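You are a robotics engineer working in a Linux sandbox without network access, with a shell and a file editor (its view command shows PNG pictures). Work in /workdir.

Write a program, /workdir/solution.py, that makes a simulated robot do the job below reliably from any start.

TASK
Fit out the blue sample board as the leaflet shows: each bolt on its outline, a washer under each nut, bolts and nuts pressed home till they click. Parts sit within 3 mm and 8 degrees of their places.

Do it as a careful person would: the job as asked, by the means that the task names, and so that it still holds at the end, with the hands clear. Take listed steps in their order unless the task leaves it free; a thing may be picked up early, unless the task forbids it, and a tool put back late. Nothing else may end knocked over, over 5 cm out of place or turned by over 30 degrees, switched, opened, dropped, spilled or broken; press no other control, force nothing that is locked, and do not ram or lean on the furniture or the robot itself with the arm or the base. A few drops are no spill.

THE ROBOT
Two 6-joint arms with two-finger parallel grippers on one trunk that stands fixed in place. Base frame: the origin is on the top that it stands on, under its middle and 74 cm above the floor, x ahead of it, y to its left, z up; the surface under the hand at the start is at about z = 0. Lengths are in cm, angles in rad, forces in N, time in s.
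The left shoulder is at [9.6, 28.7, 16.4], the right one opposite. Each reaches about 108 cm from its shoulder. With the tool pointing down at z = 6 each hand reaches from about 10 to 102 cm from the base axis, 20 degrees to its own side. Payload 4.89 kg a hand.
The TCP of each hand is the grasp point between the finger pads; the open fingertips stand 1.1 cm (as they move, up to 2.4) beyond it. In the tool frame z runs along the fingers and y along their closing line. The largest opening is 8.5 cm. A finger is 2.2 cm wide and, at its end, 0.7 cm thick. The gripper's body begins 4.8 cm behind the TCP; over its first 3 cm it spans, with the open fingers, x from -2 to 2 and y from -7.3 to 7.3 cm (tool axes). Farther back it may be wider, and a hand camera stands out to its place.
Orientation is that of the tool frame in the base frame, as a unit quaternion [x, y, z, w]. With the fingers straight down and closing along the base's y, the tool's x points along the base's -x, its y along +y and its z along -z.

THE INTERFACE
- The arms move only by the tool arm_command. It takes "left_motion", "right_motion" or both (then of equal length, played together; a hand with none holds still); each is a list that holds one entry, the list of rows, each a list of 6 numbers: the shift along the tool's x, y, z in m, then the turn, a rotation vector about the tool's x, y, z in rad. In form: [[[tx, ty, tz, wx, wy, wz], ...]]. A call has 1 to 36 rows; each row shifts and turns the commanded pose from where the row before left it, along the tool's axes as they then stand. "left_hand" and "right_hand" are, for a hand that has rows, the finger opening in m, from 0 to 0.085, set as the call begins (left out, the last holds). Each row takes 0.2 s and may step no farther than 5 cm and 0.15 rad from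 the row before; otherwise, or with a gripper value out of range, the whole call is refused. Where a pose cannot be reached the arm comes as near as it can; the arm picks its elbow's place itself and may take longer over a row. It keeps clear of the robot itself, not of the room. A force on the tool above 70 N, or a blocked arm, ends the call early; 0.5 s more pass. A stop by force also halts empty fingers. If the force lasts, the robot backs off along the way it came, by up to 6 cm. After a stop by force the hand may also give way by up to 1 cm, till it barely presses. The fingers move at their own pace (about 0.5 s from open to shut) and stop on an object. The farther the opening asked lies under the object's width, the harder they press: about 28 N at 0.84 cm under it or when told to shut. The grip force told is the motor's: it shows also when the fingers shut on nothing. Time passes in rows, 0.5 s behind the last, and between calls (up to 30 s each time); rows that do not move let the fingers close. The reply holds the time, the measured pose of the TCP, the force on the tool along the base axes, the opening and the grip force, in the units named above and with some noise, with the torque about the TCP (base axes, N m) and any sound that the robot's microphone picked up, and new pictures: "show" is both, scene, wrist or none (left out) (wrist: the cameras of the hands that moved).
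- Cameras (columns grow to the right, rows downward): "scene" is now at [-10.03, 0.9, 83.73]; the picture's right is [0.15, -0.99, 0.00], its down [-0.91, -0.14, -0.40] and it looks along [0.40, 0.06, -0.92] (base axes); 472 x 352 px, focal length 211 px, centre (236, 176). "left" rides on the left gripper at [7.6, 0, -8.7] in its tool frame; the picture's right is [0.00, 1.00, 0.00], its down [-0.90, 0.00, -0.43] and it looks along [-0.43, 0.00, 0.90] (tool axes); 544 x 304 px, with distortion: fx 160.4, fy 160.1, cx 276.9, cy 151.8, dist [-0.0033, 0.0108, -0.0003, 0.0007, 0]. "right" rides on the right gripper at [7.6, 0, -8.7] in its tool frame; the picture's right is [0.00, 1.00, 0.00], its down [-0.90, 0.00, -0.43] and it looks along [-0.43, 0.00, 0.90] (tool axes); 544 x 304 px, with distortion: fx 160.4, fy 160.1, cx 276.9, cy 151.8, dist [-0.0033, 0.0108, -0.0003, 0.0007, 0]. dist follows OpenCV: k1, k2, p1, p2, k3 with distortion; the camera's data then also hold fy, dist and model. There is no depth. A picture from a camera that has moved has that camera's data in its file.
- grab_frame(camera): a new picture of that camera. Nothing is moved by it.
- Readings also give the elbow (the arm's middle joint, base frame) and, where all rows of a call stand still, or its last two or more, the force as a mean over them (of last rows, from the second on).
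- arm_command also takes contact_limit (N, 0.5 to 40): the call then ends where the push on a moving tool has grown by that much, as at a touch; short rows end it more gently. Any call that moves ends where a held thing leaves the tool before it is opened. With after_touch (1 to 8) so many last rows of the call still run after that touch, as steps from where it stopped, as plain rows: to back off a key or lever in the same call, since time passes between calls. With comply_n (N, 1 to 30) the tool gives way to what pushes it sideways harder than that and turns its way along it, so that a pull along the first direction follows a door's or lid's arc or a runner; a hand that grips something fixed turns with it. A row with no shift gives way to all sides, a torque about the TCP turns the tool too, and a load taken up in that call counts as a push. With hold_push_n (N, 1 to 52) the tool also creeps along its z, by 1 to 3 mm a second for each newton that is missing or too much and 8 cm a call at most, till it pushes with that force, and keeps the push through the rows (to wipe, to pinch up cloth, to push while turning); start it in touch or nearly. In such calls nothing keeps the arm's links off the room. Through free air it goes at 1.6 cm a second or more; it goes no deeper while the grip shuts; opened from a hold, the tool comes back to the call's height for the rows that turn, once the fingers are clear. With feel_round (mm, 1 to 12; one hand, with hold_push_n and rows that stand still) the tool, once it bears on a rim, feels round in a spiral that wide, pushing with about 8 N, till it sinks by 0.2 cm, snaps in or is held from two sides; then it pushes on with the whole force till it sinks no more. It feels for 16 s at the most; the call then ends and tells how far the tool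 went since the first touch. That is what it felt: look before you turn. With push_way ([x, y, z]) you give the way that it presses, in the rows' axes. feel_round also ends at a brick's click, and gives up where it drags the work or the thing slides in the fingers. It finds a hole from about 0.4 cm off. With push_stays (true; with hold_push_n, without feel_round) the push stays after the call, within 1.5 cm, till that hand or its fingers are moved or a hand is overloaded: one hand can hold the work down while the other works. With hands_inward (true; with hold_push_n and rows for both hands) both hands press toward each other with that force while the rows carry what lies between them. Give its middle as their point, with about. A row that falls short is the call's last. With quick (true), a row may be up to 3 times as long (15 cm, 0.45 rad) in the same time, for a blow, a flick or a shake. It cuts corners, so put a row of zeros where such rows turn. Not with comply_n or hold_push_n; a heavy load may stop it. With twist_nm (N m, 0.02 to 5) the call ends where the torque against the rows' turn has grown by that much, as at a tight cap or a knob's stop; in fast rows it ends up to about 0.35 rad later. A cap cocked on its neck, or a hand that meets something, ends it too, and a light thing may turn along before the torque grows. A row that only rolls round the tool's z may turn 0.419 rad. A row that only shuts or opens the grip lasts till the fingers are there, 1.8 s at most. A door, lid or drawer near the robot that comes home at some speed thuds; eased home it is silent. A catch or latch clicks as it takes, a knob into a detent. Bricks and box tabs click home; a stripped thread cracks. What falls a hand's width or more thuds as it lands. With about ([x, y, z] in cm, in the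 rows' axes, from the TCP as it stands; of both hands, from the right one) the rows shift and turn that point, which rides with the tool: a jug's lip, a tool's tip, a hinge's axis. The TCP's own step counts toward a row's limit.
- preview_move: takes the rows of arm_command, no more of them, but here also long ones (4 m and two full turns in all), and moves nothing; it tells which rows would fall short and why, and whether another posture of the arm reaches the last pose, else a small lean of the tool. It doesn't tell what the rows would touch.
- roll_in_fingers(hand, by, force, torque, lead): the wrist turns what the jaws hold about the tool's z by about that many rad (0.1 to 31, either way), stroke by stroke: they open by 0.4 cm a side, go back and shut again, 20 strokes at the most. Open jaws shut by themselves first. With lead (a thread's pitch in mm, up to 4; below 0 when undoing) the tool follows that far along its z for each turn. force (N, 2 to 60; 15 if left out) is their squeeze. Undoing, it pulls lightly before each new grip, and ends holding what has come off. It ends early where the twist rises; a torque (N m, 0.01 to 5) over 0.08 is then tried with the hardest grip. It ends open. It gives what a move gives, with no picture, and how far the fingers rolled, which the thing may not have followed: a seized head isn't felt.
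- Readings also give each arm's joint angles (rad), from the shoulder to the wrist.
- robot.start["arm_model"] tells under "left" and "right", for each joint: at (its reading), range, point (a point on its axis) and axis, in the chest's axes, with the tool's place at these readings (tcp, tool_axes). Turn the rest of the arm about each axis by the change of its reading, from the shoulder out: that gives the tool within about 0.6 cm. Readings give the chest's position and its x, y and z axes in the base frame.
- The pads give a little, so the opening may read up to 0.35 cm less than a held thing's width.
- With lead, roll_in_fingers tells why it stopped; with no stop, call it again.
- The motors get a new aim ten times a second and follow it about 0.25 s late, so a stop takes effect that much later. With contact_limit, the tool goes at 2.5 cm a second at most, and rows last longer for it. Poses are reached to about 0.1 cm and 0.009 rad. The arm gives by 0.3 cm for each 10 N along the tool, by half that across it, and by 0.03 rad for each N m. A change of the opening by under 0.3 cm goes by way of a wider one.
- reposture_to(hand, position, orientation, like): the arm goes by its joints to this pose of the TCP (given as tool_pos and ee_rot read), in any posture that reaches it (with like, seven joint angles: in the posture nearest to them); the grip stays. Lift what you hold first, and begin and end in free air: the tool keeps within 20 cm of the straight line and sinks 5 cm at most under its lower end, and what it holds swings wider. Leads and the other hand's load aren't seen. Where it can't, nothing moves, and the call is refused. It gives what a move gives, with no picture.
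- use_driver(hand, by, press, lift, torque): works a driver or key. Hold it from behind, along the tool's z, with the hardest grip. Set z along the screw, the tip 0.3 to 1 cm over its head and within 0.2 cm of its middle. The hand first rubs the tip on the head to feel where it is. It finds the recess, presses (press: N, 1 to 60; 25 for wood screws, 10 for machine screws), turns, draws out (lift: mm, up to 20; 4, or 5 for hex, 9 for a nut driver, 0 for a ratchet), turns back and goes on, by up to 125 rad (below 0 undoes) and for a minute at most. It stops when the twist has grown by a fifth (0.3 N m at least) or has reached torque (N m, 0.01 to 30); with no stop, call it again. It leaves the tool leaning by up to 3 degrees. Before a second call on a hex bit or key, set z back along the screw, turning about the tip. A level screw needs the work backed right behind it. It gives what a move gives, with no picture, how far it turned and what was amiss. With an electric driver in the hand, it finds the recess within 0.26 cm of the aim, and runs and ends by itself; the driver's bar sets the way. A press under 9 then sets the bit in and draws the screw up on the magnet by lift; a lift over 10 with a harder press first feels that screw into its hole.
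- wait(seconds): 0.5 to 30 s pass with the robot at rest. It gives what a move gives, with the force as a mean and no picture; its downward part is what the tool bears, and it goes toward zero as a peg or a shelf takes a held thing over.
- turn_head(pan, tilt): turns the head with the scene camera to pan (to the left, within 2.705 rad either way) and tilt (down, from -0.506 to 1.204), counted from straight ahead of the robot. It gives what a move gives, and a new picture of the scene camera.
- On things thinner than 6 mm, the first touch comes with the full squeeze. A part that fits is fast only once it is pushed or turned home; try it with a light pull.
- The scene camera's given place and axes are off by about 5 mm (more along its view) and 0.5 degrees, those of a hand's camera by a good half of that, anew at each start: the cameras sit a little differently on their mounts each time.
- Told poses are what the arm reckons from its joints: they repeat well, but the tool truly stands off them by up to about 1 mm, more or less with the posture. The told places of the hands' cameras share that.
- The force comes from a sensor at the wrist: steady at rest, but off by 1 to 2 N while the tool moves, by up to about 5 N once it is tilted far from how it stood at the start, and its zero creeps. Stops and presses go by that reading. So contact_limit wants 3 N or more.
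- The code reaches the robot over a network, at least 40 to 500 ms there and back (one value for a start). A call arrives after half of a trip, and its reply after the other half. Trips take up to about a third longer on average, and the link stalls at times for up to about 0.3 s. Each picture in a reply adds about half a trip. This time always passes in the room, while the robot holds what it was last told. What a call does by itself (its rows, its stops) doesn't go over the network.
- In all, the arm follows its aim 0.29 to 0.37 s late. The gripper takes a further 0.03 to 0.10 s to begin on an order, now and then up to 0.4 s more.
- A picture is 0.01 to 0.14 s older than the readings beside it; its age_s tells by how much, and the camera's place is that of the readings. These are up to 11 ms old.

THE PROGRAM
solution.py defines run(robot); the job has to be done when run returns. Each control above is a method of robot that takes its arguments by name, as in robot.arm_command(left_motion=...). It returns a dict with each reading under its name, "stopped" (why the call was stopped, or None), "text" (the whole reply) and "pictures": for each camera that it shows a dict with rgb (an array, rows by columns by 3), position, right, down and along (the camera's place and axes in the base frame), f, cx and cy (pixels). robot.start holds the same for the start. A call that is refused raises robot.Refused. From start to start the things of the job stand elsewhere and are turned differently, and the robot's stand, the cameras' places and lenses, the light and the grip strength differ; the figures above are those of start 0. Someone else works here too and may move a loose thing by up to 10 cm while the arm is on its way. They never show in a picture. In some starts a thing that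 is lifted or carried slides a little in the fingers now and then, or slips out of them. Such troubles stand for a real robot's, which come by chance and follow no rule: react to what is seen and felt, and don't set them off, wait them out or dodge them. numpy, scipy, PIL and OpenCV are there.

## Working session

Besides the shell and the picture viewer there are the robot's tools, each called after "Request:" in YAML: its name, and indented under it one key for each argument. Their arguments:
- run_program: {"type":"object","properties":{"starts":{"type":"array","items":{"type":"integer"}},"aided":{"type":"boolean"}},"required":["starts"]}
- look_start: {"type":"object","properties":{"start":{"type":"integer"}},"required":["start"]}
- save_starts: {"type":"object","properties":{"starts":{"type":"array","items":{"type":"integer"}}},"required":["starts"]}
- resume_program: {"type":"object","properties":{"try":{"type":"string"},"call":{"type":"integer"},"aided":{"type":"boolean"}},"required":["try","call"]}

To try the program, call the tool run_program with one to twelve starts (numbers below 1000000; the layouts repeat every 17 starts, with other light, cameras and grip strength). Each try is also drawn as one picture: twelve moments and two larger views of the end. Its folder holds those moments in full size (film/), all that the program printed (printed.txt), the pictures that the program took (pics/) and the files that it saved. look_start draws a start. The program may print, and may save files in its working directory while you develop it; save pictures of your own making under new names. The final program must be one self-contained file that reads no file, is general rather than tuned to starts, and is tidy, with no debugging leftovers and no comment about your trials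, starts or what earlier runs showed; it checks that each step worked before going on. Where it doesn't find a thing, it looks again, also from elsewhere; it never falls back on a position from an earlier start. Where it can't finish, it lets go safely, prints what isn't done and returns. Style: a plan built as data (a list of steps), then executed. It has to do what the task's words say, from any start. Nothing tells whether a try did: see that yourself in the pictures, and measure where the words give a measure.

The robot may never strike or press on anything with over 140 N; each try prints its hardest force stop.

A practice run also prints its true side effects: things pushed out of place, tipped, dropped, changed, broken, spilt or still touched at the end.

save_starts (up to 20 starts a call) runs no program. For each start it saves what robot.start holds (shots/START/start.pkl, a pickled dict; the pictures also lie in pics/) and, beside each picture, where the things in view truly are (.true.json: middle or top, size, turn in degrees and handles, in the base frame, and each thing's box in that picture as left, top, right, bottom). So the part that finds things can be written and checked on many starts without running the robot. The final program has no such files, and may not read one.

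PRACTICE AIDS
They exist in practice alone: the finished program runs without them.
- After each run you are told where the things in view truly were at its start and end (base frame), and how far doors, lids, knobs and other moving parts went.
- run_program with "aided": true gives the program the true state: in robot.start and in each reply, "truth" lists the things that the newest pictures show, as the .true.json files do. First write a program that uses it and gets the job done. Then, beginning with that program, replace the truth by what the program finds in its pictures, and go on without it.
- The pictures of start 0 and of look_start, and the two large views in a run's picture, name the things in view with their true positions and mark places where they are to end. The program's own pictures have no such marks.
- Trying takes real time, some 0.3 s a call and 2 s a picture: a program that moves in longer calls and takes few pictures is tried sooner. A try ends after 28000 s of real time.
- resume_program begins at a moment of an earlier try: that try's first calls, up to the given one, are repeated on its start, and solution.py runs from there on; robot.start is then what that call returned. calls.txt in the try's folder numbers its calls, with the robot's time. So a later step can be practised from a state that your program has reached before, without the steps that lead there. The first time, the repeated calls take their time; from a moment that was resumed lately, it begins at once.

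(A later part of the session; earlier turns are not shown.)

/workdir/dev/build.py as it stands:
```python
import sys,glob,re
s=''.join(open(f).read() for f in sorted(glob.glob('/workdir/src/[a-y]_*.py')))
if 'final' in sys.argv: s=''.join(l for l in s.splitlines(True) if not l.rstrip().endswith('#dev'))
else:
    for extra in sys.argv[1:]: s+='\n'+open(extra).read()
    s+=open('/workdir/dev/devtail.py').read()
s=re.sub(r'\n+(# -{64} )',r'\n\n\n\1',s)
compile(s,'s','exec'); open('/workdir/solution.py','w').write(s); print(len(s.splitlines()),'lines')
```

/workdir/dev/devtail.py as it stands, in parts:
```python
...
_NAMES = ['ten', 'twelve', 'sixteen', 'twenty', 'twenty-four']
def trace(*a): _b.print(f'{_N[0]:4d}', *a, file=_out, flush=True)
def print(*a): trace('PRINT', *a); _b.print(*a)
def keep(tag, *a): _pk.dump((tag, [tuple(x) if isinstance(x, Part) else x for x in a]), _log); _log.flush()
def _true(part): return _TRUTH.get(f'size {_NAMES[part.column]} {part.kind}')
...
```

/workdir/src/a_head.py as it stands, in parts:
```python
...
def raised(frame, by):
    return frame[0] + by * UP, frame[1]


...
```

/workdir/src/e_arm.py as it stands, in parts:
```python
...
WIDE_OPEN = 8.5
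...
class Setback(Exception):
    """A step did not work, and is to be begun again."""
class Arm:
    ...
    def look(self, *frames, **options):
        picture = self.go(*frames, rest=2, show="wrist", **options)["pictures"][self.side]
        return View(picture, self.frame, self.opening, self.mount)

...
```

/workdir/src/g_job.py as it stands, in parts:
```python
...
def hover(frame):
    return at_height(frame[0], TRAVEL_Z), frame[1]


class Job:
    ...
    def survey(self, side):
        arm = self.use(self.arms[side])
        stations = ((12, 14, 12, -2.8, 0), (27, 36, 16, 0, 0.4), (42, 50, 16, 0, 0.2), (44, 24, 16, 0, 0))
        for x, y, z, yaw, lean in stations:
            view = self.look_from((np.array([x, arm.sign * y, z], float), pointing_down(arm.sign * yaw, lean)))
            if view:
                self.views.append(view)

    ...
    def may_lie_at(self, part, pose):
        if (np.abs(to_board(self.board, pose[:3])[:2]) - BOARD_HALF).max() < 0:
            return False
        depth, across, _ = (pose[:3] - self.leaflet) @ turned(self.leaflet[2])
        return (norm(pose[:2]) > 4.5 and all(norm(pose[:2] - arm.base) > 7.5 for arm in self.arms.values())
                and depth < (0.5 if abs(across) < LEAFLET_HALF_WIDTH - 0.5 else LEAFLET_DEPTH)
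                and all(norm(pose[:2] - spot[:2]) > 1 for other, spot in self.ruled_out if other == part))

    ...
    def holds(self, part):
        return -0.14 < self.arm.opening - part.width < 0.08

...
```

```bash
cd /workdir; grep -v "> preview" runs/007_start3/out.txt | cut -c1-190 | head -150
```

```text
   0 look over the table
   5       spot 0.74 [35.5   2.    2.07  4.71]
   5    leaflet [54.16  1.67  0.01] board [35.5   2.    2.07  4.71]
   5 calibrate the right camera
  14       spot 0.53 [33.5   3.5   2.07  4.71]
  14       calib [ 0.02 -0.19  0.33 -0.    0.    0.   33.46  3.02  4.71] [(367, 0.11), (467, 0.12), (284, 0.16), (326, 0.12)]
  14 survey the right side
  22 calibrate the left camera
  33       spot 0.62 [33.5   3.    2.07  4.71]
  33       calib [ 0.03 -0.28 -0.31 -0.   -0.   -0.   33.47  2.92  4.71] [(346, 0.14), (339, 0.21), (435, 0.12), (420, 0.12)]
  33 survey the left side
  42 fit the M24 bolt
  42       candidate 0.64 rival 0.43 [27.16 43.95  1.34  4.54  0.09]
  51       grasp 1.22 [ 0.75 17.14  3.11  0.66 -0.09 -0.25] 3.5 [ 0.32 -0.    1.8 ] 7
  55       candidate 0.59 rival 0.37 [27.12 43.98  1.53  4.57  0.05]
  62       grasp 1.1 [ 0.76 17.06  3.06  0.67 -0.05 -0.25] 3.5 [ 0.32 -0.    1.57] 5
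  63       exact 0.53 [27.14 43.96  1.54  4.57  0.09] TRUE err [ 0.03  0.05 -0.16] yaw 1 tilt 6
  70       grip 2.33 miss [-0.   -0.03  0.08] F [ 1.6 -0.3  0.6]
  73       board [33.5   2.95  2.04  4.71] 277 1.0 0.85
  74       board [33.51  2.95  2.04  4.71] 240 1.0 0.83
  77       over TRUE seat [-0.01 -0.05  3.13] yaw 0.0 tilt 14 F [-0.1  0.1 -4. ]
  78          > arm_com ['heard: snap']
  78       in [ 0.06  0.02 -0.07] F [1.5 0.  1.9]
  78       press [37.07 -9.15  5.95] [1.5 0.  1.9] True
  79       eased [-1.7  0.4  6.3] True
  81       done True TRUE seat [-0.01 -0.05  0.03] yaw 0.0 tilt 14
  81 fit the M20 bolt
  81       candidate 0.67 rival 0.50 [46.32 30.49  1.25  0.02  0.08]
  83       grasp -0.65 [ 0.05 39.58  2.58 -0.03  0.08  0.  ] 3.1 [-0.28  0.    1.32] 0
  87       candidate 0.66 rival 0.45 [46.43 30.58  0.85 -0.01  0.05]
  89       grasp -0.65 [ 0.05 39.64  2.54 -0.06  0.05 -0.  ] 3.1 [-0.28  0.    1.68] 0
  90       exact 0.56 [46.44 30.63  0.96 -0.02  0.05] TRUE err [ 0.14 -0.07 -0.34] yaw -3 tilt 30
  96       grip 1.93 miss [ 0.04 -0.01  0.1 ] F [ 0.9 -0.2  0.6]
  98          > arm_com ['stopped in row 9 (left hand): the held thing left the tool; the commanded pose is now the measured one']
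  98 PRINT fit the M20 bolt: the left arm was stopped
  98       candidate 0.41 rival 0.36 [54.35 17.41  3.1   4.49 -0.03]
 101 PRINT fit the M20 bolt: neither hand reaches it
 109       candidate 0.55 rival 0.43 [24.16  9.75  3.13  4.72 -0.01]
 111       grasp 1.46 [ 0.99 53.49  4.4   0.58  0.01  0.  ] 3.1 [ 0.28 -0.    1.28] 0
 115 PRINT fit the M20 bolt: it isn't where it was seen
 115 PRINT Not done: fit the M20 bolt
 115 fit the M16 bolt
 115       candidate 0.46 rival 0.31 [ 37.44 -33.19   2.22   7.97  -0.02]
 117       grasp 1.77 [-0.16 29.77  3.51 -1.3   0.02  0.  ] 2.7 [ 0.24 -0.    1.29] 0
 121       candidate 0.41 rival 0.36 [ 33.91 -23.46   1.11   7.95   0.  ]
 123       grasp 1.18 [ 0.17 30.62  2.5  -1.65 -0.   -0.  ] 2.7 [ 0.24 -0.    1.38] 0
 127       candidate 0.42 rival 0.38 [ 33.67 -23.73   2.35   1.81   0.03]
 129       grasp 0.87 [ 0.16 30.28  3.65 -1.5  -0.03 -0.  ] 2.7 [ 0.24 -0.    1.29] 0
 130       exact 0.35 [ 33.73 -23.71   2.28   1.78   0.01] TRUE err [-67.46  22.09   1.28] yaw -168 tilt 30
 134 PRINT fit the M16 bolt: the fingers don't get down beside it
 136       candidate 0.46 rival 0.31 [ 37.44 -33.19   2.22   7.97  -0.02]
 138       grasp 1.53 [-0.16 29.77  3.51 -1.3   0.02  0.  ] 2.7 [ 0.24 -0.    1.29] 0
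 142 PRINT fit the M16 bolt: it isn't where it was seen
 142       candidate 0.43 rival 0.54 [24.14 10.24  2.84  1.6   0.  ]
 142       candidate 0.43 rival 0.47 [ 36.29 -33.34   2.4    8.37  -0.07]
 144       grasp 1.42 [-0.17 28.63  3.68 -0.89  0.07  0.  ] 2.7 [ 0.24 -0.    1.29] 0
 148       candidate 0.48 rival 0.40 [ 36.28 -33.77   1.27   8.4    0.05]
 150       grasp 1.36 [-0.18 28.46  2.57 -0.85 -0.05 -0.  ] 2.7 [ 0.24 -0.    1.29] 0
 151       exact 0.41 [ 36.39 -33.75   1.43   8.41   0.05] TRUE err [-66.11  46.44   0.43] yaw -148 tilt 30
 154 PRINT fit the M16 bolt: the right arm fell short
 156 PRINT Not done: fit the M16 bolt
 156 fit the M12 bolt
 156       candidate 0.46 rival 0.44 [ 38.25 -33.58   2.13   1.43  -0.04]
 158       grasp 1.81 [-0.17 30.43  3.5  -1.55  0.04  0.  ] 2.3 [ 0.22 -0.    1.38] 0
 162       candidate 0.44 rival 0.40 [ 32.69 -21.3    2.55   5.95   0.03]
 164       grasp 0.12 [ 0.26 30.93  3.94 -0.59  0.03  0.  ] 2.3 [-0.22  0.    1.38] 0
 168       candidate 0.46 rival 0.42 [ 32.96 -23.17   2.57   2.04   0.02]
 170       grasp 1.33 [ 0.19 30.03  3.96 -1.29 -0.02 -0.  ] 2.3 [ 0.22 -0.    1.38] 0
 171       exact 0.37 [ 32.95 -23.18   2.58   2.01   0.03] TRUE err [-41.96  16.2    1.78] yaw 121 tilt 30
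 177 PRINT fit the M12 bolt: the fingers don't get down beside it
 179       candidate 0.46 rival 0.44 [ 38.25 -33.58   2.13   1.43  -0.04]
 181       grasp 1.79 [-0.17 30.43  3.5  -1.55  0.04  0.  ] 2.3 [ 0.22 -0.    1.38] 0
 185       candidate 0.43 rival 0.39 [ 32.62 -21.16   2.4    5.98   0.03]
 187       grasp 0.29 [ 0.26 30.96  3.79 -0.56  0.03  0.  ] 2.3 [-0.22  0.    1.38] 0
 191       candidate 0.41 rival 0.37 [ 31.13 -20.65   0.47   5.84  -0.01]
 193       grasp -0.3 [ 0.29 30.06  2.51 -0.74 -0.01  0.  ] 2.3 [-0.22  0.    2.04] 0
 194       exact 0.13 [ 31.14 -20.62   0.44   5.83  -0.03] TRUE err [ 19.56 -37.55  -0.36] yaw -20 tilt 30
 194 PRINT fit the M12 bolt: it has moved
 196       candidate 0.46 rival 0.44 [ 38.25 -33.58   2.13   1.43  -0.04]
 198       grasp 1.98 [-0.17 30.43  3.5  -1.55  0.04  0.  ] 2.3 [ 0.22 -0.    1.38] 0
 202 PRINT fit the M12 bolt: it isn't where it was seen
 202 PRINT Not done: fit the M12 bolt
 202 fit the M10 bolt
 202       candidate 0.47 rival 0.40 [43.4  -6.72  0.71  1.46  0.01]
 204       grasp 1.53 [ 0.49 49.51  2.51  0.97  0.01  0.  ] 2.1 [-0.2  0.   1.8] 0
 208       candidate 0.42 rival 0.43 [53.49 -7.39  2.61  7.89 -0.02]
 210       grasp 5.01 [ 0.4  56.78  4.05  1.2  -0.03  0.25] 1.5 [-0.2  0.   1.5] 0
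 214       candidate 0.42 rival 0.40 [ 53.56 -13.28   2.39   4.68  -0.02]
 216       grasp 5.81 [ 0.3  53.52  4.01  1.26 -0.18  0.25] 1.5 [ 0.2  -0.    1.66] 0
 220       candidate 0.41 rival 0.39 [ 53.5  -13.19   2.67   4.68   0.02]
 222       grasp 3.98 [ 0.31 53.71  4.12  1.23 -0.02  0.25] 1.5 [ 0.2 -0.   1.5] 0
 223       exact 0.28 [ 53.48 -13.22   2.75   4.68   0.02] TRUE err [52.78 19.5   0.45] yaw -92 tilt 9
 223 PRINT fit the M10 bolt: it has moved
 225       candidate 0.47 rival 0.40 [43.4  -6.72  0.71  1.46  0.01]
 227       grasp 1.39 [ 0.49 49.51  2.51  0.97  0.01  0.  ] 2.1 [-0.2  0.   1.8] 0
 231       candidate 0.42 rival 0.42 [54.87 -7.39  2.56  7.89  0.01]
 234 PRINT fit the M10 bolt: neither hand reaches it
 234       candidate 0.47 rival 0.40 [43.4  -6.72  0.71  1.46  0.01]
 236       grasp 1.54 [-0.7  60.09  2.51 -0.98 -0.01 -0.  ] 2.1 [ 0.2 -0.   1.8] 0
 240       candidate 0.46 rival 0.41 [ 40.02 -14.08   0.48   6.33   0.03]
 242       grasp 1.62 [-0.82 64.15  2.54 -2.27 -0.03 -0.  ] 2.1 [ 0.2  -0.    2.05] 0
 246       candidate 0.54 rival 0.53 [ 27.38 -13.37   2.    -0.1   -0.02]
 248       grasp 2.18 [-0.98 57.73  3.49  0.88 -0.02 -0.  ] 2.1 [-0.2  0.   1.5] 0
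 252       candidate 0.42 rival 0.40 [ 26.52 -13.63   0.61   2.99   0.02]
 254       grasp 1.52 [-0.99 57.86  2.52  0.84 -0.02 -0.  ] 2.1 [ 0.2  -0.    1.91] 0
 255       exact 0.42 [ 26.48 -13.56   0.44   3.     0.03] TRUE err [ 1.43 54.39 -1.86] yaw 172 tilt 9
 261 PRINT fit the M10 bolt: the fingers don't get down beside it
 263 PRINT Not done: fit the M10 bolt
 263 fit the M24 washer
 263       candidate 1.00 rival 0.41 [ 36.94 -31.52   2.75   0.     0.  ]
 268       grasp -0.32 [-0.09 29.82  4.36 -0.95  0.    0.  ] 5.5 [0.   0.   1.61] 0
 272       candidate 0.98 rival 0.38 [ 35.93 -31.73   2.8    0.     0.  ]
 274       grasp -0.56 [-0.1  28.7   4.41 -1.47  0.    0.  ] 5.5 [0.   0.   1.61] 0
 275       exact 0.99 [ 35.94 -31.73   2.74   0.     0.  ] TRUE err [-0.06  0.07 -0.06] yaw 0 tilt 0
 282       grip 4.25 miss [-0.03 -0.01  0.08] F [-0.2 -0.5  0.3]
 282 PRINT fit the M24 washer: the fingers closed to 4.25 cm
 284       candidate 1.00 rival 0.41 [ 36.94 -31.52   2.75   0.     0.  ]
 286       grasp -0.49 [-0.09 29.82  4.36 -1.48  0.    0.  ] 5.5 [0.   0.   1.61] 0
 290       candidate 0.86 rival 0.48 [ 33.78 -22.33   0.04   0.     0.  ]
 293 PRINT fit the M24 washer: neither hand reaches it
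 293       candidate 1.00 rival 0.41 [ 36.94 -31.52   2.75   0.     0.  ]
 298       grasp -0.32 [-0.09 29.82  4.36 -0.95  0.    0.  ] 5.5 [0.   0.   1.61] 0
 302       candidate 0.51 rival 0.77 [ 37.25 -43.98  -0.11   0.     0.  ]
 302       candidate 0.43 rival 0.66 [ 37.36 -42.28   2.31   0.     0.  ]
 305 PRINT fit the M24 washer: neither hand reaches it
 305 PRINT Not done: fit the M24 washer
 305 fit the M20 washer
 305       candidate 0.96 rival 0.53 [ 35.05 -22.12   2.7    0.     0.  ]
 310       grasp -0.05 [ 0.21 32.58  4.45  1.36  0.    0.  ] 4.800000000000001 [0.   0.   1.75] 0
 314       candidate 0.98 rival 0.50 [ 34.17 -22.48   2.72   0.     0.  ]
 316       grasp 0.01 [ 0.21 31.58  4.47  1.36  0.    0.  ] 4.800000000000001 [0.   0.   1.75] 0
 317       exact 0.98 [ 34.16 -22.49   2.69   0.     0.  ] TRUE err [-0.04  0.01 -0.11] yaw 0 tilt 0
 324       grip 3.65 miss [-0.02  0.05 -0.01] F [-0.5 -0.6  0.1]
 326       board [33.43  3.04  2.07  4.71] 320 0.99 0.84
 327       board [33.45  3.04  2.06  4.71] 264 0.99 0.85
 330       over TRUE seat [-0.01 -0.1   2.68] yaw 10.0 tilt 0 F [-0.3 -0.4 -0.7]
 331       in [-0.   -0.04  0.44] F [0.  0.1 1. ]
 333       done False TRUE seat [0.09 0.   0.08] yaw 11.0 tilt 0
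 333 fit the M16 washer
 333       candidate 1.01 rival 0.46 [ 38.83 -40.94   2.66   0.     0.  ]
 335       grasp 0.14 [-0.39 30.02  4.48 -0.66  0.    0.  ] 4.1 [0.   0.   1.82] 0
 339       candidate 1.00 rival 0.42 [ 37.45 -41.46   2.7    0.     0.  ]
 341       grasp 0.28 [-0.42 28.49  4.51 -1.15  0.    0.  ] 4.1 [0.   0.   1.82] 0
 342       exact 1.00 [ 37.45 -41.45   2.72   0.     0.  ] TRUE err [ 0.05  0.05 -0.08] yaw 0 tilt 0
 347       grip 2.95 miss [-0.04  0.02  0.01] F [-0.6 -0.5  0. ]
 349       board [33.47  3.03  2.06  4.71] 303 1.0 0.9
 350       board [33.45  3.05  2.06  4.71] 271 1.0 0.91
 351       over TRUE seat [-0.01  0.    2.38] yaw 187.0 tilt 0 F [-0.3 -0.4 -0.4]
 352       in [ 0.02 -0.02  0.39] F [-0.2 -0.1  1.2]
 354       done False TRUE seat [-0.01  0.    0.08] yaw 188.0 tilt 0
```

```bash
cd /workdir; grep -v "> preview" runs/007_start3/out.txt | cut -c1-150 | sed -n '151,400p' | grep -E "fit the|exact|grip|over|  in |felt|done|heard|eased" | tail -44; grep "> preview" runs/007_start3/out.txt | sed 's/.*(row [0-9]*: //; s/;.*//' | sort | uniq -c
cat > dev/truthloc.py <<'E'

def _locate(self, part):
    for attempt in range(3):
        t = _true(part)
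        if t and not getattr(self, 'stale', False): break
        self.stale = False
        _TRUTH.pop(f'size {_NAMES[part.column]} {part.kind}', None)
        if attempt == 0:
            self.robot.wait(seconds=3); self.arm.look(raised(hover(self.arm.frame), 6), opening=WIDE_OPEN); keep('after', part)
        else: self.survey(self.arm.side)
    t = _true(part); trace('   TRUTH', t)
    if not t: raise Setback('no truth')
    pose = np.array([*t['centre'], np.radians(t['yaw'] + 90), 0.0])
    if not self.may_lie_at(part, pose) or part.kind != 'bolt' and 15 < t['tilt'] < 165: raise Setback('awkward')
    if part.kind == 'bolt' and 60 < t['tilt'] < 120: pose[3] += np.pi / 2
    return pose
Job.locate = _locate
_lg = Job.let_go
def _letgo(self): self.stale = True; self.ruled_out = []; _lg(self)
Job.let_go = _letgo
E
sed -i 's/return -0.14 < self.arm.opening - part.width < 0.08/return -0.05 * part.width - 0.07 < self.arm.opening - part.width < 0.08/' src/g_job.py
sed -i "s/^def print(\*a): trace('PRINT', \*a); _b.print(\*a)/def print(*a): trace('PRINT', *a)/" dev/devtail.py
python3 dev/build.py dev/truthloc.py
```

```text
 391       grip 1.95 miss [ 0.01 -0.03  0.01] F [-0.8  0.4  0.2]
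 397       over TRUE seat [-0.01  0.1   1.73] yaw 190.0 tilt 0 F [-0.7 -0.4 -0.1]
 398       in [0.01 0.05 0.36] F [-0.1  0.2  0.6]
 400       done False TRUE seat [-0.11  0.    0.03] yaw 190.0 tilt 0
 400 fit the M24 nut
 409       exact 0.74 [ 16.97 -18.69   0.95  -0.38   0.  ] TRUE err [-0.03 -0.   -0.05] yaw 0 tilt 0
 416       grip 3.6 miss [ 0.05 -0.08 -0.  ] F [-0.4 -0.7  0.3]
 422       over TRUE seat [-0.01 -0.    2.98] yaw 0.0 tilt 0 F [-0.4 -0.3 -0.7]
 423       in [ 0.01 -0.01  0.14] F [-0.1 -0.1  0.4]
 425          > arm_com ['heard: snap']
 426       eased [-1.3 -1.9  6.3] True
 428       done True TRUE seat [-0.01 -0.    0.08] yaw 0.0 tilt 0
 428 fit the M20 nut
 437       exact 0.64 [15.11 -3.54  0.8   0.41  0.  ] TRUE err [-0.09  0.    0.  ] yaw 0 tilt 0
 442       grip 3.0 miss [ 0.01 -0.01  0.08] F [-0.2 -0.4  2.9]
 448       over TRUE seat [-0.01  0.    2.63] yaw -60.0 tilt 0 F [-0.6 -0.9 -1. ]
 449       in [ 0.04 -0.02  0.05] F [ 0.  -0.1  2. ]
 450          > arm_com ['heard: snap']
 451       eased [-0.6 -0.1  3.2] True
 453       done True TRUE seat [-0.01  0.    0.03] yaw -60.0 tilt 0
 453 fit the M16 nut
 462       exact 0.70 [ 56.36 -23.94   0.65  -0.41   0.  ] TRUE err [-0.02 -0.05 -0.05] yaw 2 tilt 0
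 469       grip 2.4 miss [0.05 0.05 0.02] F [ 0.1 -0.1  0.6]
 474       over TRUE seat [-0.01  0.    2.28] yaw 180.0 tilt 0 F [-0.2 -0.2 -0.5]
 475          > arm_com ['heard: snap']
 475       in [ 0.01 -0.06  0.06] F [-1.8 -1.4  0.3]
 476       eased [-0.4 -3.5 -0.3] True
 478       done True TRUE seat [-0.01  0.    0.08] yaw 180.0 tilt 0
 478 fit the M12 nut
 487       exact 0.81 [ 28.54 -19.48   0.5   -0.24   0.  ] TRUE err [-0.07  0.    0.  ] yaw 1 tilt 0
 492       grip 1.93 miss [0.06 0.01 0.07] F [-0.1 -0.3  0.3]
 496       over TRUE seat [-0.01 -0.1   1.98] yaw 180.0 tilt 0 F [-0.1 -0.5 -0.1]
 497          > arm_com ['heard: snap']
 497       in [ 0.03 -0.06  0.04] F [ 1.  -0.9 -0.7]
 498       eased [ 0.1 -0.9  3. ] True
 500       done True TRUE seat [-0.01  0.    0.08] yaw 180.0 tilt 0
 500 fit the M10 nut
 509       exact 0.83 [ 46.81 -22.61   0.4   -0.36   0.  ] TRUE err [-0.08 -0.04  0.  ] yaw 0 tilt 0
 514       grip 1.73 miss [ 0.02  0.02 -0.02] F [ 0.1 -0.3  0.3]
 520       over TRUE seat [-0.01  0.    1.73] yaw 240.0 tilt 1 F [-0.4 -0.4 -0.4]
 521          > arm_com ['heard: snap']
 521       in [-0.   -0.06  0.06] F [-1.  -0.5 -0.2]
 522       eased [ 0.1 -0.6  0.7] True
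 524       done True TRUE seat [-0.01  0.    0.03] yaw 240.0 tilt 0
     12 the arm would meet the robot's body
1102 lines
```

Request:
run_program:
  starts: [0,1,2,4,5,6,7,8,9]
  aided: true

```text
start 0: the program ran to its end; ended at 742 s after 576 calls; force stops 0; side effects: none; picture: runs/008_start0/film.png
truly, at the start (base frame, cm): blue sample board middle [28.5, 8.0, 2.7], turned -90.0 degrees; size ten washer middle [35.0, -28.6, 2.7], turned -90.0 degrees; size twelve washer middle [35.0, -19.0, 2.7], turned -90.0 degrees; size sixteen washer middle [35.0, -33.4, 2.8], turned -90.0 degrees; size twenty washer middle [35.0, -14.2, 2.8], turned -90.0 degrees; size twenty-four washer middle [35.0, -23.8, 2.8], turned -90.0 degrees; size sixteen nut middle [42.8, 0.2, 0.7], turned 87.0 degrees; size twenty nut middle [13.0, -2.7, 0.8], turned 167.0 degrees; size twenty-four nut middle [46.9, -35.0, 1.0], turned -149.0 degrees; size twenty-four bolt middle [43.2, 23.7, 1.7], turned 1.0 degrees; leaflet middle [56.7, 8.7, 13.3], turned -90.0 degrees; washer board middle [35.0, -23.8, 1.6], turned -90.0 degrees; pivot washer middle [38.5, 62.4, 2.8], turned -90.0 degrees; bolt rest middle [30.3, 39.3, 2.2], turned -91.0 degrees; pivot washer middle [38.5, 67.8, 2.8], turned -90.0 degrees; washer board middle [38.5, 70.5, 1.6], turned -90.0 degrees
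truly, at the end (base frame, cm): blue sample board middle [28.6, 7.9, 2.7], turned -89.0 degrees; size twelve washer middle [23.6, 14.3, 2.2], turned -90.0 degrees; size twenty washer middle [23.6, 2.0, 2.3], turned -82.0 degrees; size ten bolt middle [30.4, 44.6, 2.3], turned -91.0 degrees; size twelve nut middle [23.5, 14.3, 2.9], turned 30.0 degrees; size twelve bolt middle [19.8, 36.0, 0.8], turned -66.0 degrees; size sixteen nut middle [23.6, 8.1, 3.1], turned 90.0 degrees; size sixteen bolt middle [31.1, 8.2, 4.3], turned 82.0 degrees; size twenty nut middle [23.7, 1.9, 3.2], turned 150.0 degrees; size twenty bolt middle [16.5, 29.8, 1.3], turned 100.0 degrees; size twenty-four nut middle [23.7, -4.3, 3.5], turned -150.0 degrees; size twenty-four bolt middle [32.6, -4.2, 4.4], turned -89.0 degrees; short divider middle [10.5, -79.0, 3.0], turned 0.0 degrees; short divider middle [10.5, -82.2, 3.0], turned 0.0 degrees; short divider middle [10.5, -75.8, 3.0], turned 0.0 degrees; short divider middle [10.5, -85.4, 3.0], turned 0.0 degrees

start 1: the program ran to its end; ended at 693 s after 464 calls; force stops 0; side effects: none; picture: runs/008_start1/film.png
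truly, at the start (base frame, cm): blue sample board middle [33.5, 12.7, 2.7], turned -93.0 degrees; size ten washer middle [42.1, -23.9, 2.7], turned -86.0 degrees; size twelve washer middle [41.5, -14.3, 2.7], turned -86.0 degrees; size sixteen washer middle [42.4, -28.7, 2.8], turned -86.0 degrees; size twenty washer middle [41.2, -9.6, 2.8], turned -86.0 degrees; size twenty-four washer middle [41.8, -19.1, 2.8], turned -86.0 degrees; size ten nut middle [53.0, -12.4, 0.4], turned 96.0 degrees; size ten bolt middle [36.8, 49.6, 2.3], turned -85.0 degrees; size twelve bolt middle [45.3, 42.8, 0.8], turned 156.0 degrees; size sixteen nut middle [48.5, -2.3, 0.7], turned 168.0 degrees; size twenty nut middle [12.3, -8.5, 0.8], turned -169.0 degrees; size twenty bolt middle [38.0, 34.7, 3.1], turned -85.0 degrees; size twenty-four nut middle [27.9, -8.2, 1.0], turned 80.0 degrees; size twenty-four bolt middle [28.3, 58.8, 1.7], turned -168.0 degrees; leaflet middle [61.4, 13.0, 13.3], turned -90.0 degrees; pivot washer middle [43.5, 67.4, 2.8], turned -90.0 degrees
truly, at the end (base frame, cm): blue sample board middle [33.5, 12.5, 2.7], turned -93.0 degrees; size twenty washer middle [28.2, 6.9, 2.3], turned -88.0 degrees; size ten nut middle [29.2, 25.4, 2.7], turned 87.0 degrees; size ten bolt middle [36.1, 25.1, 3.3], turned -93.0 degrees; size twelve bolt middle [36.0, 18.8, 3.4], turned -93.0 degrees; size sixteen nut middle [28.5, 13.0, 3.1], turned 148.0 degrees; size sixteen bolt middle [36.1, 12.6, 3.7], turned -93.0 degrees; size twenty nut middle [28.2, 6.9, 3.2], turned -153.0 degrees; size twenty bolt middle [38.0, 34.6, 3.1], turned -85.0 degrees; size twenty-four nut middle [27.9, 0.7, 3.5], turned 87.0 degrees; size twenty-four bolt middle [36.8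, 0.2, 4.4], turned -93.0 degrees; short divider middle [15.5, -80.4, 3.0], turned 0.0 degrees; short divider middle [15.5, -77.2, 3.0], turned 0.0 degrees; short divider middle [15.5, -74.0, 3.0], turned 0.0 degrees; short divider middle [15.5, -70.8, 3.0], turned 0.0 degrees; short divider middle [15.5, -67.6, 3.0], turned 0.0 degrees

start 2: the program ran to its end; ended at 783 s after 530 calls; force stops 0; side effects: none; picture: runs/008_start2/film.png
truly, at the start (base frame, cm): blue sample board middle [20.8, 3.8, 2.7], turned 94.0 degrees; size twenty washer middle [34.0, -19.9, 2.8], turned -83.0 degrees; size twenty-four washer middle [35.2, -29.5, 2.8], turned -83.0 degrees; size ten nut middle [42.9, -25.5, 0.4], turned 58.0 degrees; size ten bolt middle [30.9, 40.4, 2.3], turned -92.0 degrees; size twelve bolt middle [41.8, 36.2, 0.8], turned -63.0 degrees; size sixteen bolt middle [28.8, 50.6, 1.0], turned 143.0 degrees; size twenty nut middle [0.8, -29.6, 0.8], turned 175.0 degrees; size twenty bolt middle [38.3, 7.1, 1.3], turned 48.0 degrees; size twenty-four nut middle [22.5, -24.6, 1.0], turned 42.0 degrees; size twenty-four bolt middle [21.1, 29.3, 1.7], turned 26.0 degrees; leaflet middle [56.4, 3.0, 13.3], turned -90.0 degrees; bolt rest middle [30.6, 35.2, 2.2], turned -92.0 degrees; washer board middle [35.2, -29.5, 1.6], turned -83.0 degrees
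truly, at the end (base frame, cm): blue sample board middle [20.7, 4.1, 2.7], turned 95.0 degrees; size ten washer middle [26.7, -8.1, 2.2], turned 103.0 degrees; size twelve washer middle [26.2, -2.0, 2.2], turned -77.0 degrees; size sixteen washer middle [25.7, 4.2, 2.3], turned 104.0 degrees; size twenty washer middle [25.2, 10.3, 2.3], turned -69.0 degrees; size twenty-four washer middle [24.7, 16.5, 2.3], turned 112.0 degrees; size ten bolt middle [19.8, -8.8, 3.3], turned -85.0 degrees; size twelve nut middle [26.2, -2.0, 2.9], turned 155.0 degrees; size twelve bolt middle [19.1, -2.6, 3.4], turned 95.0 degrees; size sixteen bolt middle [18.2, 3.5, 3.7], turned 95.0 degrees; size twenty nut middle [25.2, 10.3, 3.2], turned 155.0 degrees; size twenty bolt middle [17.0, 9.7, 4.0], turned -85.0 degrees; size twenty-four nut middle [24.7, 16.5, 3.5], turned 34.0 degrees; size twenty-four bolt middle [15.8, 15.8, 4.4], turned 95.0 degrees; short divider middle [10.5, -77.6, 3.0], turned 0.0 degrees; short divider middle [10.5, -80.8, 3.0], turned 0.0 degrees

start 4: the program ran to its end; ended at 840 s after 509 calls; force stops 0; side effects: none; picture: runs/008_start4/film.png
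truly, at the start (base frame, cm): blue sample board middle [22.4, -10.8, 2.7], turned -80.0 degrees; size ten washer middle [41.5, -42.8, 2.7], turned -85.0 degrees; size twelve washer middle [40.7, -33.2, 2.7], turned -85.0 degrees; size sixteen washer middle [41.9, -47.5, 2.8], turned -85.0 degrees; size twenty washer middle [40.2, -28.4, 2.8], turned -85.0 degrees; size twenty-four washer middle [41.1, -38.0, 2.8], turned -85.0 degrees; size ten nut middle [48.5, -28.6, 0.4], turned -116.0 degrees; size ten bolt middle [40.6, 34.0, 2.3], turned -88.0 degrees; size twelve nut middle [27.3, -36.3, 0.5], turned 26.0 degrees; size twelve bolt middle [24.3, 23.2, 0.8], turned 5.0 degrees; size sixteen nut middle [39.2, -6.8, 0.7], turned 161.0 degrees; size sixteen bolt middle [46.7, 8.8, 1.0], turned 30.0 degrees; size twenty nut middle [29.2, -41.0, 0.8], turned -101.0 degrees; size twenty bolt middle [26.4, 15.2, 1.3], turned -101.0 degrees; size twenty-four nut middle [45.3, -7.0, 1.0], turned -63.0 degrees; size twenty-four bolt middle [39.4, 43.1, 1.5], turned 0.0 degrees
truly, at the end (base frame, cm): blue sample board middle [22.4, -10.9, 2.7], turned -79.0 degrees; size twelve washer middle [16.3, -5.4, 2.2], turned 106.0 degrees; size twenty washer middle [18.6, -17.6, 2.3], turned -73.0 degrees; size ten nut middle [15.2, 0.7, 2.7], turned -139.0 degrees; size ten bolt middle [22.0, 2.0, 3.3], turned -79.0 degrees; size twelve bolt middle [23.4, -4.1, 3.4], turned -79.0 degrees; size sixteen nut middle [17.5, -11.5, 3.1], turned 161.0 degrees; size sixteen bolt middle [25.0, -10.1, 3.7], turned -79.0 degrees; size twenty nut middle [18.6, -17.6, 3.2], turned -79.0 degrees; size twenty bolt middle [26.8, -16.0, 4.0], turned -79.0 degrees; size twenty-four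 nut middle [19.8, -23.7, 3.5], turned -79.0 degrees; size twenty-four bolt middle [28.6, -22.1, 4.4], turned 101.0 degrees; short divider middle [15.5, -87.6, 3.0], turned 0.0 degrees; short divider middle [15.5, -90.8, 3.0], turned 0.0 degrees; short divider middle [15.5, -94.0, 3.0], turned 0.0 degrees; short divider middle [15.5, -97.2, 3.0], turned 0.0 degrees

start 5: the program ran to its end; ended at 754 s after 561 calls; force stops 0; side effects: none; picture: runs/008_start5/film.png
truly, at the start (base frame, cm): blue sample board middle [25.1, 2.5, 2.7], turned -4.0 degrees; size ten washer middle [38.4, -34.6, 2.7], turned -77.0 degrees; size twelve washer middle [36.4, -25.3, 2.7], turned -77.0 degrees; size twenty washer middle [35.3, -20.6, 2.8], turned -77.0 degrees; size twenty-four washer middle [37.4, -30.0, 2.8], turned -77.0 degrees; size ten bolt middle [35.4, 40.5, 2.3], turned -94.0 degrees; size twelve bolt middle [26.9, 39.1, 0.8], turned -160.0 degrees; size sixteen nut middle [48.5, -42.3, 0.7], turned -10.0 degrees; size sixteen bolt middle [33.9, 49.9, 1.0], turned -58.0 degrees; size twenty nut middle [48.5, -28.3, 0.8], turned -91.0 degrees; size twenty bolt middle [22.5, 26.3, 1.3], turned 88.0 degrees; size twenty-four nut middle [25.9, -34.3, 1.0], turned 24.0 degrees; size twenty-four bolt middle [44.2, 21.8, 1.7], turned 168.0 degrees; leaflet middle [60.1, 0.4, 13.3], turned -94.0 degrees; washer board middle [37.4, -30.0, 1.6], turned -77.0 degrees; bolt rest middle [35.0, 35.3, 2.2], turned -94.0 degrees
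truly, at the end (base frame, cm): blue sample board middle [25.1, 2.7, 2.7], turned -4.0 degrees; size ten bolt middle [12.5, 5.4, 3.3], turned -4.0 degrees; size twelve bolt middle [18.7, 5.3, 3.4], turned -4.0 degrees; size sixteen bolt middle [25.0, 5.3, 3.7], turned -4.0 degrees; size twenty nut middle [30.6, -2.7, 3.2], turned -4.0 degrees; size twenty bolt middle [31.2, 5.6, 4.0], turned -4.0 degrees; size twenty-four nut middle [36.8, -3.1, 3.5], turned 117.0 degrees; size twenty-four bolt middle [37.4, 5.8, 4.4], turned 176.0 degrees; short divider middle [15.5, -77.6, 3.0], turned 0.0 degrees; short divider middle [15.5, -80.8, 3.0], turned 0.0 degrees; short divider middle [15.5, -84.0, 3.0], turned 0.0 degrees; short divider middle [15.5, -87.2, 3.0], turned 0.0 degrees; short divider middle [15.5, -90.4, 3.0], turned 0.0 degrees; short divider holder middle [15.5, -84.0, 1.2], turned 0.0 degrees; long divider middle [24.5, -84.0, 3.0], turned -90.0 degrees

start 6: the program ran to its end; ended at 750 s after 590 calls; force stops 0; side effects: none; picture: runs/008_start6/film.png
truly, at the start (base frame, cm): blue sample board middle [38.6, 13.6, 2.7], turned -88.0 degrees; size ten washer middle [41.1, -24.2, 2.7], turned -84.0 degrees; size twelve washer middle [40.0, -14.6, 2.7], turned -84.0 degrees; size sixteen washer middle [41.6, -29.0, 2.8], turned -84.0 degrees; size twenty washer middle [39.5, -9.9, 2.8], turned -84.0 degrees; size twenty-four washer middle [40.6, -19.4, 2.8], turned -84.0 degrees; size ten nut middle [40.9, -41.6, 0.4], turned 140.0 degrees; size ten bolt middle [36.0, 49.7, 2.3], turned -86.0 degrees; size twelve bolt middle [46.8, 40.0, 0.8], turned -131.0 degrees; size sixteen bolt middle [42.3, 55.5, 1.6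], turned 90.0 degrees; size twenty nut middle [19.2, -16.4, 0.8], turned 156.0 degrees; size twenty bolt middle [21.2, 43.7, 1.3], turned 15.0 degrees; size twenty-four bolt middle [31.0, 58.9, 1.5], turned -86.0 degrees; leaflet middle [61.4, 13.0, 13.3], turned -90.0 degrees; washer board middle [40.6, -19.4, 1.6], turned -84.0 degrees; bolt rest middle [36.4, 44.4, 2.2], turned -86.0 degrees
truly, at the end (base frame, cm): blue sample board middle [38.5, 13.6, 2.7], turned -88.0 degrees; size ten bolt middle [35.9, 47.5, 2.3], turned -87.0 degrees; size twelve bolt middle [40.6, 20.1, 3.4], turned -88.0 degrees; size sixteen bolt middle [42.5, 54.3, 1.6], turned 106.0 degrees; size twenty bolt middle [42.0, 7.7, 4.0], turned -88.0 degrees; size twenty-four nut middle [33.9, 1.3, 3.5], turned 92.0 degrees; size twenty-four bolt middle [41.1, 49.7, 2.2], turned -82.0 degrees; short divider middle [15.5, -80.4, 3.0], turned 0.0 degrees; short divider middle [15.5, -77.2, 3.0], turned 0.0 degrees; short divider middle [15.5, -74.0, 3.0], turned 0.0 degrees; short divider middle [15.5, -70.8, 3.0], turned 0.0 degrees; short divider middle [15.5, -67.6, 3.0], turned 0.0 degrees; short divider holder middle [15.5, -74.0, 1.2], turned 0.0 degrees; long divider middle [24.5, -74.0, 3.0], turned -90.0 degrees

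start 7: the program ran to its end; ended at 872 s after 489 calls; force stops 0; side effects: none; picture: runs/008_start7/film.png
truly, at the start (base frame, cm): blue sample board middle [36.9, 8.1, 2.7], turned -95.0 degrees; size ten washer middle [43.4, -29.3, 2.7], turned -80.0 degrees; size twelve washer middle [41.8, -19.8, 2.7], turned -80.0 degrees; size sixteen washer middle [44.2, -34.0, 2.8], turned -80.0 degrees; size twenty washer middle [41.0, -15.1, 2.8], turned -80.0 degrees; size twenty-four washer middle [42.6, -24.6, 2.8], turned -80.0 degrees; size ten nut middle [27.9, -40.0, 0.4], turned -174.0 degrees; size ten bolt middle [35.5, 45.1, 2.3], turned -90.0 degrees; size twelve bolt middle [43.5, 31.9, 0.8], turned -160.0 degrees; size sixteen nut middle [47.0, -40.4, 0.7], turned -179.0 degrees; size sixteen bolt middle [40.5, 54.2, 1.0], turned -113.0 degrees; size twenty nut middle [34.0, -40.3, 0.8], turned 9.0 degrees; size twenty-four nut middle [10.0, -23.1, 1.0], turned 76.0 degrees; size twenty-four bolt middle [21.4, 37.0, 1.7], turned 63.0 degrees; leaflet middle [60.5, 7.9, 13.3], turned -90.0 degrees; washer board middle [42.6, -24.6, 1.6], turned -80.0 degrees
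truly, at the end (base frame, cm): blue sample board middle [37.2, 8.0, 2.7], turned -94.0 degrees; size twenty washer middle [31.8, 2.5, 2.3], turned -84.0 degrees; size ten bolt middle [40.1, 20.5, 3.3], turned -95.0 degrees; size twelve bolt middle [39.9, 14.3, 3.4], turned -94.0 degrees; size sixteen bolt middle [39.7, 8.1, 3.7], turned -94.0 degrees; size twenty bolt middle [40.0, 1.8, 4.0], turned -94.0 degrees; size twenty-four nut middle [31.2, -3.7, 3.5], turned 85.0 degrees; size twenty-four bolt middle [40.2, -4.4, 4.4], turned -94.0 degrees; short divider middle [15.5, -79.0, 3.0], turned 0.0 degrees; short divider middle [15.5, -75.8, 3.0], turned 0.0 degrees; short divider middle [15.5, -82.2, 3.0], turned 0.0 degrees; short divider middle [15.5, -72.6, 3.0], turned 0.0 degrees; short divider middle [15.5, -85.4, 3.0], turned 0.0 degrees; short divider holder middle [15.5, -79.0, 1.2], turned 0.0 degrees; long divider middle [24.5, -79.0, 3.0], turned -90.0 degrees

start 8: the program ran to its end; ended at 815 s after 496 calls; force stops 0; side effects: none; picture: runs/008_start8/film.png
truly, at the start (base frame, cm): blue sample board middle [31.9, 2.5, 2.7], turned -91.0 degrees; size twenty washer middle [35.5, -21.3, 2.8], turned -83.0 degrees; size twenty-four washer middle [36.8, -30.8, 2.8], turned -83.0 degrees; size ten bolt middle [34.0, 39.9, 2.3], turned -92.0 degrees; size twelve bolt middle [45.6, 18.1, 0.8], turned 7.0 degrees; size sixteen bolt middle [45.1, 48.6, 1.0], turned -62.0 degrees; size twenty nut middle [57.6, -29.6, 0.8], turned -134.0 degrees; size twenty bolt middle [24.5, 35.2, 1.3], turned 14.0 degrees; size twenty-four nut middle [19.0, -36.9, 1.0], turned -106.0 degrees; size twenty-four bolt middle [47.2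, 36.0, 1.7], turned -52.0 degrees; leaflet middle [59.9, -1.2, 13.3], turned -92.0 degrees; washer board middle [36.8, -30.8, 1.6], turned -83.0 degrees; bolt rest middle [33.8, 34.7, 2.2], turned -92.0 degrees
truly, at the end (base frame, cm): blue sample board middle [32.1, 2.5, 2.7], turned -90.0 degrees; size ten bolt middle [34.1, 15.2, 3.3], turned -90.0 degrees; size twelve bolt middle [34.4, 9.0, 3.4], turned -90.0 degrees; size sixteen bolt middle [34.7, 2.7, 3.7], turned -90.0 degrees; size twenty nut middle [27.1, -3.4, 3.2], turned -150.0 degrees; size twenty bolt middle [35.3, -3.5, 4.0], turned -90.0 degrees; size twenty-four nut middle [27.0, -9.6, 3.6], turned -89.0 degrees; size twenty-four bolt middle [36.0, -9.6, 4.4], turned -90.0 degrees; short divider middle [15.5, -77.6, 3.0], turned 0.0 degrees; short divider middle [15.5, -80.8, 3.0], turned 0.0 degrees; short divider middle [15.5, -84.0, 3.0], turned 0.0 degrees; short divider middle [15.5, -87.2, 3.0], turned 0.0 degrees; short divider middle [15.5, -90.4, 3.0], turned 0.0 degrees; short divider holder middle [15.5, -84.0, 1.2], turned 0.0 degrees; long divider middle [24.5, -84.0, 3.0], turned -90.0 degrees

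start 9: the program ran to its end; ended at 746 s after 434 calls; force stops 0; side effects: none; picture: runs/008_start9/film.png
truly, at the start (base frame, cm): blue sample board middle [33.5, 3.0, 2.7], turned -90.0 degrees; size ten washer middle [45.3, -37.0, 2.7], turned -94.0 degrees; size twelve washer middle [46.1, -27.5, 2.7], turned -94.0 degrees; size sixteen washer middle [45.0, -41.8, 2.8], turned -94.0 degrees; size twenty washer middle [46.5, -22.7, 2.8], turned -94.0 degrees; size twenty-four washer middle [45.7, -32.3, 2.8], turned -94.0 degrees; size ten bolt middle [34.7, 39.6, 2.3], turned -85.0 degrees; size twelve nut middle [48.3, -47.8, 0.5], turned 3.0 degrees; size twelve bolt middle [47.8, 44.6, 0.8], turned -32.0 degrees; size twenty nut middle [32.4, -18.2, 0.8], turned -63.0 degrees; size twenty bolt middle [46.7, 23.4, 1.3], turned -96.0 degrees; size twenty-four nut middle [17.0, -1.8, 1.0], turned 113.0 degrees; size twenty-four bolt middle [47.1, 32.2, 1.7], turned -121.0 degrees; leaflet middle [61.4, 3.0, 13.3], turned -90.0 degrees; washer board middle [45.7, -32.3, 1.6], turned -94.0 degrees; pivot nut middle [46.7, 48.8, 0.7], turned -65.0 degrees
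truly, at the end (base frame, cm): blue sample board middle [33.5, 2.8, 2.7], turned -89.0 degrees; size twenty washer middle [28.6, -3.1, 2.3], turned -94.0 degrees; size ten bolt middle [35.3, 15.5, 3.3], turned -89.0 degrees; size twelve bolt middle [47.8, 44.6, 0.8], turned -32.0 degrees; size sixteen bolt middle [36.0, 3.2, 3.7], turned -89.0 degrees; size twenty nut middle [28.5, -3.1, 3.2], turned -90.0 degrees; size twenty bolt middle [36.8, -3.0, 4.0], turned -89.0 degrees; size twenty-four nut middle [28.6, -9.3, 3.5], turned 90.0 degrees; size twenty-four bolt middle [37.5, -9.3, 4.4], turned -89.0 degrees; short divider middle [15.5, -77.6, 3.0], turned 0.0 degrees; short divider middle [15.5, -80.8, 3.0], turned 0.0 degrees; short divider middle [15.5, -84.0, 3.0], turned 0.0 degrees; short divider middle [15.5, -87.2, 3.0], turned 0.0 degrees; short divider middle [15.5, -90.4, 3.0], turned 0.0 degrees; short divider holder middle [15.5, -84.0, 1.2], turned 0.0 degrees; long divider middle [24.5, -84.0, 3.0], turned -90.0 degrees
```

```bash
cd /workdir; for s in 0 1 2 4 5 6 7 8 9; do echo "== $s"; grep -E "PRINT|heard: [^s]|left the tool|Trace|stopped in" runs/008_start$s/out.txt | sed 's/; the commanded.*//; s/  */ /g; s/PRINT fit the//' | cut -c1-130; done
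```

```text
== 0
 95  M20 bolt: the left arm fell short
 117  M20 bolt: the left arm fell short
 139  M20 bolt: the left arm fell short
 141 PRINT Not done: fit the M20 bolt
 208  M12 bolt: neither hand reaches it
 241  M12 bolt: there is no room to take it
 244  M12 bolt: the right arm fell short
 244 PRINT Not done: fit the M12 bolt
 247  M10 bolt: the right arm fell short
 250  M10 bolt: the right arm fell short
 253  M10 bolt: the right arm fell short
 253 PRINT Not done: fit the M10 bolt
 278 > arm_com ['the right tool went since the first touch: [-0.06, -0.07, -0.24]', 'stopped in row 3 (right hand): it sank and be
 279 > arm_com ['heard: pop']
 474  M12 nut: the fingers don't get down beside it
 498  M12 nut: it has moved
 571 > arm_com ['the right tool went since the first touch: [-0.05, 0.01, -0.09]', 'heard: snap', 'stopped in row 3 (right hand): 
== 1
 85  M20 bolt: the fingers closed to 2.72 cm
 105  M20 bolt: the fingers closed to 2.72 cm
 125  M20 bolt: the fingers closed to 2.72 cm
 127 PRINT Not done: fit the M20 bolt
 160 > arm_com ['heard: pop']
 186 > arm_com ['heard: pop']
 237 > arm_com ['heard: pop']
== 2
 79 > arm_com ['heard: pop']
 96 > arm_com ['stopped in row 8 (left hand): the held thing left the tool
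 96  M20 bolt: the left arm was stopped
 124 > arm_com ['heard: pop']
 156 > arm_com ['heard: pop']
 184 > arm_com ['heard: pop']
 203 > arm_com ['stopped in row 8 (left hand): the held thing left the tool
 203  M10 bolt: the left arm was stopped
 228 > arm_com ['heard: pop']
 254 > arm_com ['heard: pop']
== 4
 65 > arm_com ['heard: pop']
 116 > arm_com ['heard: pop']
 143 > arm_com ['heard: pop']
 255 > arm_com ['heard: pop']
 280 > arm_com ['heard: pop']
 376  M24 nut: the right arm fell short
 380  M24 nut: awkward
 382  M24 nut: awkward
 382 PRINT Not done: fit the M24 nut
== 5
 59 > arm_com ['stopped in row 8 (left hand): the held thing left the tool
 59  M24 bolt: the left arm was stopped
 94 > arm_com ['heard: pop']
 138  M16 bolt: the fingers don't get down beside it
 169 > arm_com ['heard: pop']
 181 > arm_com ['stops so far: 1', "stopped in row 15 (left hand): the arm was blocked (arm near the robot's body)
 181  M12 bolt: the left arm was stopped
 206  M12 bolt: the fingers don't get down beside it
 256  M10 bolt: the fingers closed to 1.73 cm
 285 > arm_com ['heard: pop', 'stops so far: 1']
 311 > arm_com ['heard: pop, pop', 'stops so far: 1']
== 6
 58 > arm_com ['stopped in row 12 (left hand): the held thing left the tool
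 58  M24 bolt: the left arm was stopped
 69  M24 bolt: it has moved
 82  M24 bolt: it has moved
 84 PRINT Not done: fit the M24 bolt
 161 > arm_com ['heard: pop']
 175  M16 bolt: the fingers don't get down beside it
 194  M16 bolt: the fingers don't get down beside it
 212  M16 bolt: the fingers don't get down beside it
 214 PRINT Not done: fit the M16 bolt
 252  M10 bolt: it has moved
 265  M10 bolt: the left arm fell short
 278  M10 bolt: the left arm fell short
 280 PRINT Not done: fit the M10 bolt
 413  M24 nut: it has moved
 426  M24 nut: it has moved
== 7
 224 > arm_com ['heard: pop']
 225 > arm_com ['the right tool went since the first touch: [-0.07, -0.08, -0.31]', 'heard: snap', 'stopped in row 3 (right hand):
 226 > arm_com ['heard: pop']
 247 > arm_com ['heard: pop']
 272 > arm_com ['heard: pop']
 379 > arm_com ['heard: pop']
== 8
 112 > arm_com ['heard: pop']
 219 > arm_com ['heard: pop']
 220 > arm_com ['the right tool went since the first touch: [-0.08, -0.03, -0.35]', 'heard: snap', 'stopped in row 3 (right hand):
 221 > arm_com ['heard: pop']
 355 > arm_com ['the right tool went since the first touch: [-0.27, 0.07, -0.75]', 'heard: pop', 'stopped in row 3 (right hand): i
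 361 > arm_com ['heard: pop']
 386 > arm_com ['the right tool went since the first touch: [-0.04, -0.07, -0.08]', 'heard: snap', 'stopped in row 3 (right hand):
== 9
 126 > arm_com ['heard: pop']
 133  M12 bolt: there is no room to take it
 141  M12 bolt: there is no room to take it
 149  M12 bolt: there is no room to take it
 149 PRINT Not done: fit the M12 bolt
 203 > arm_com ['the right tool went since the first touch: [-0.21, -0.16, -0.24]', 'heard: pop']
 205 > arm_com ['heard: pop']
 319 > arm_com ['the right tool went since the first touch: [0.04, -0.05, -0.03]', 'heard: pop', 'stopped in row 3 (right hand): i
 406 > arm_com ['heard: pop']
```

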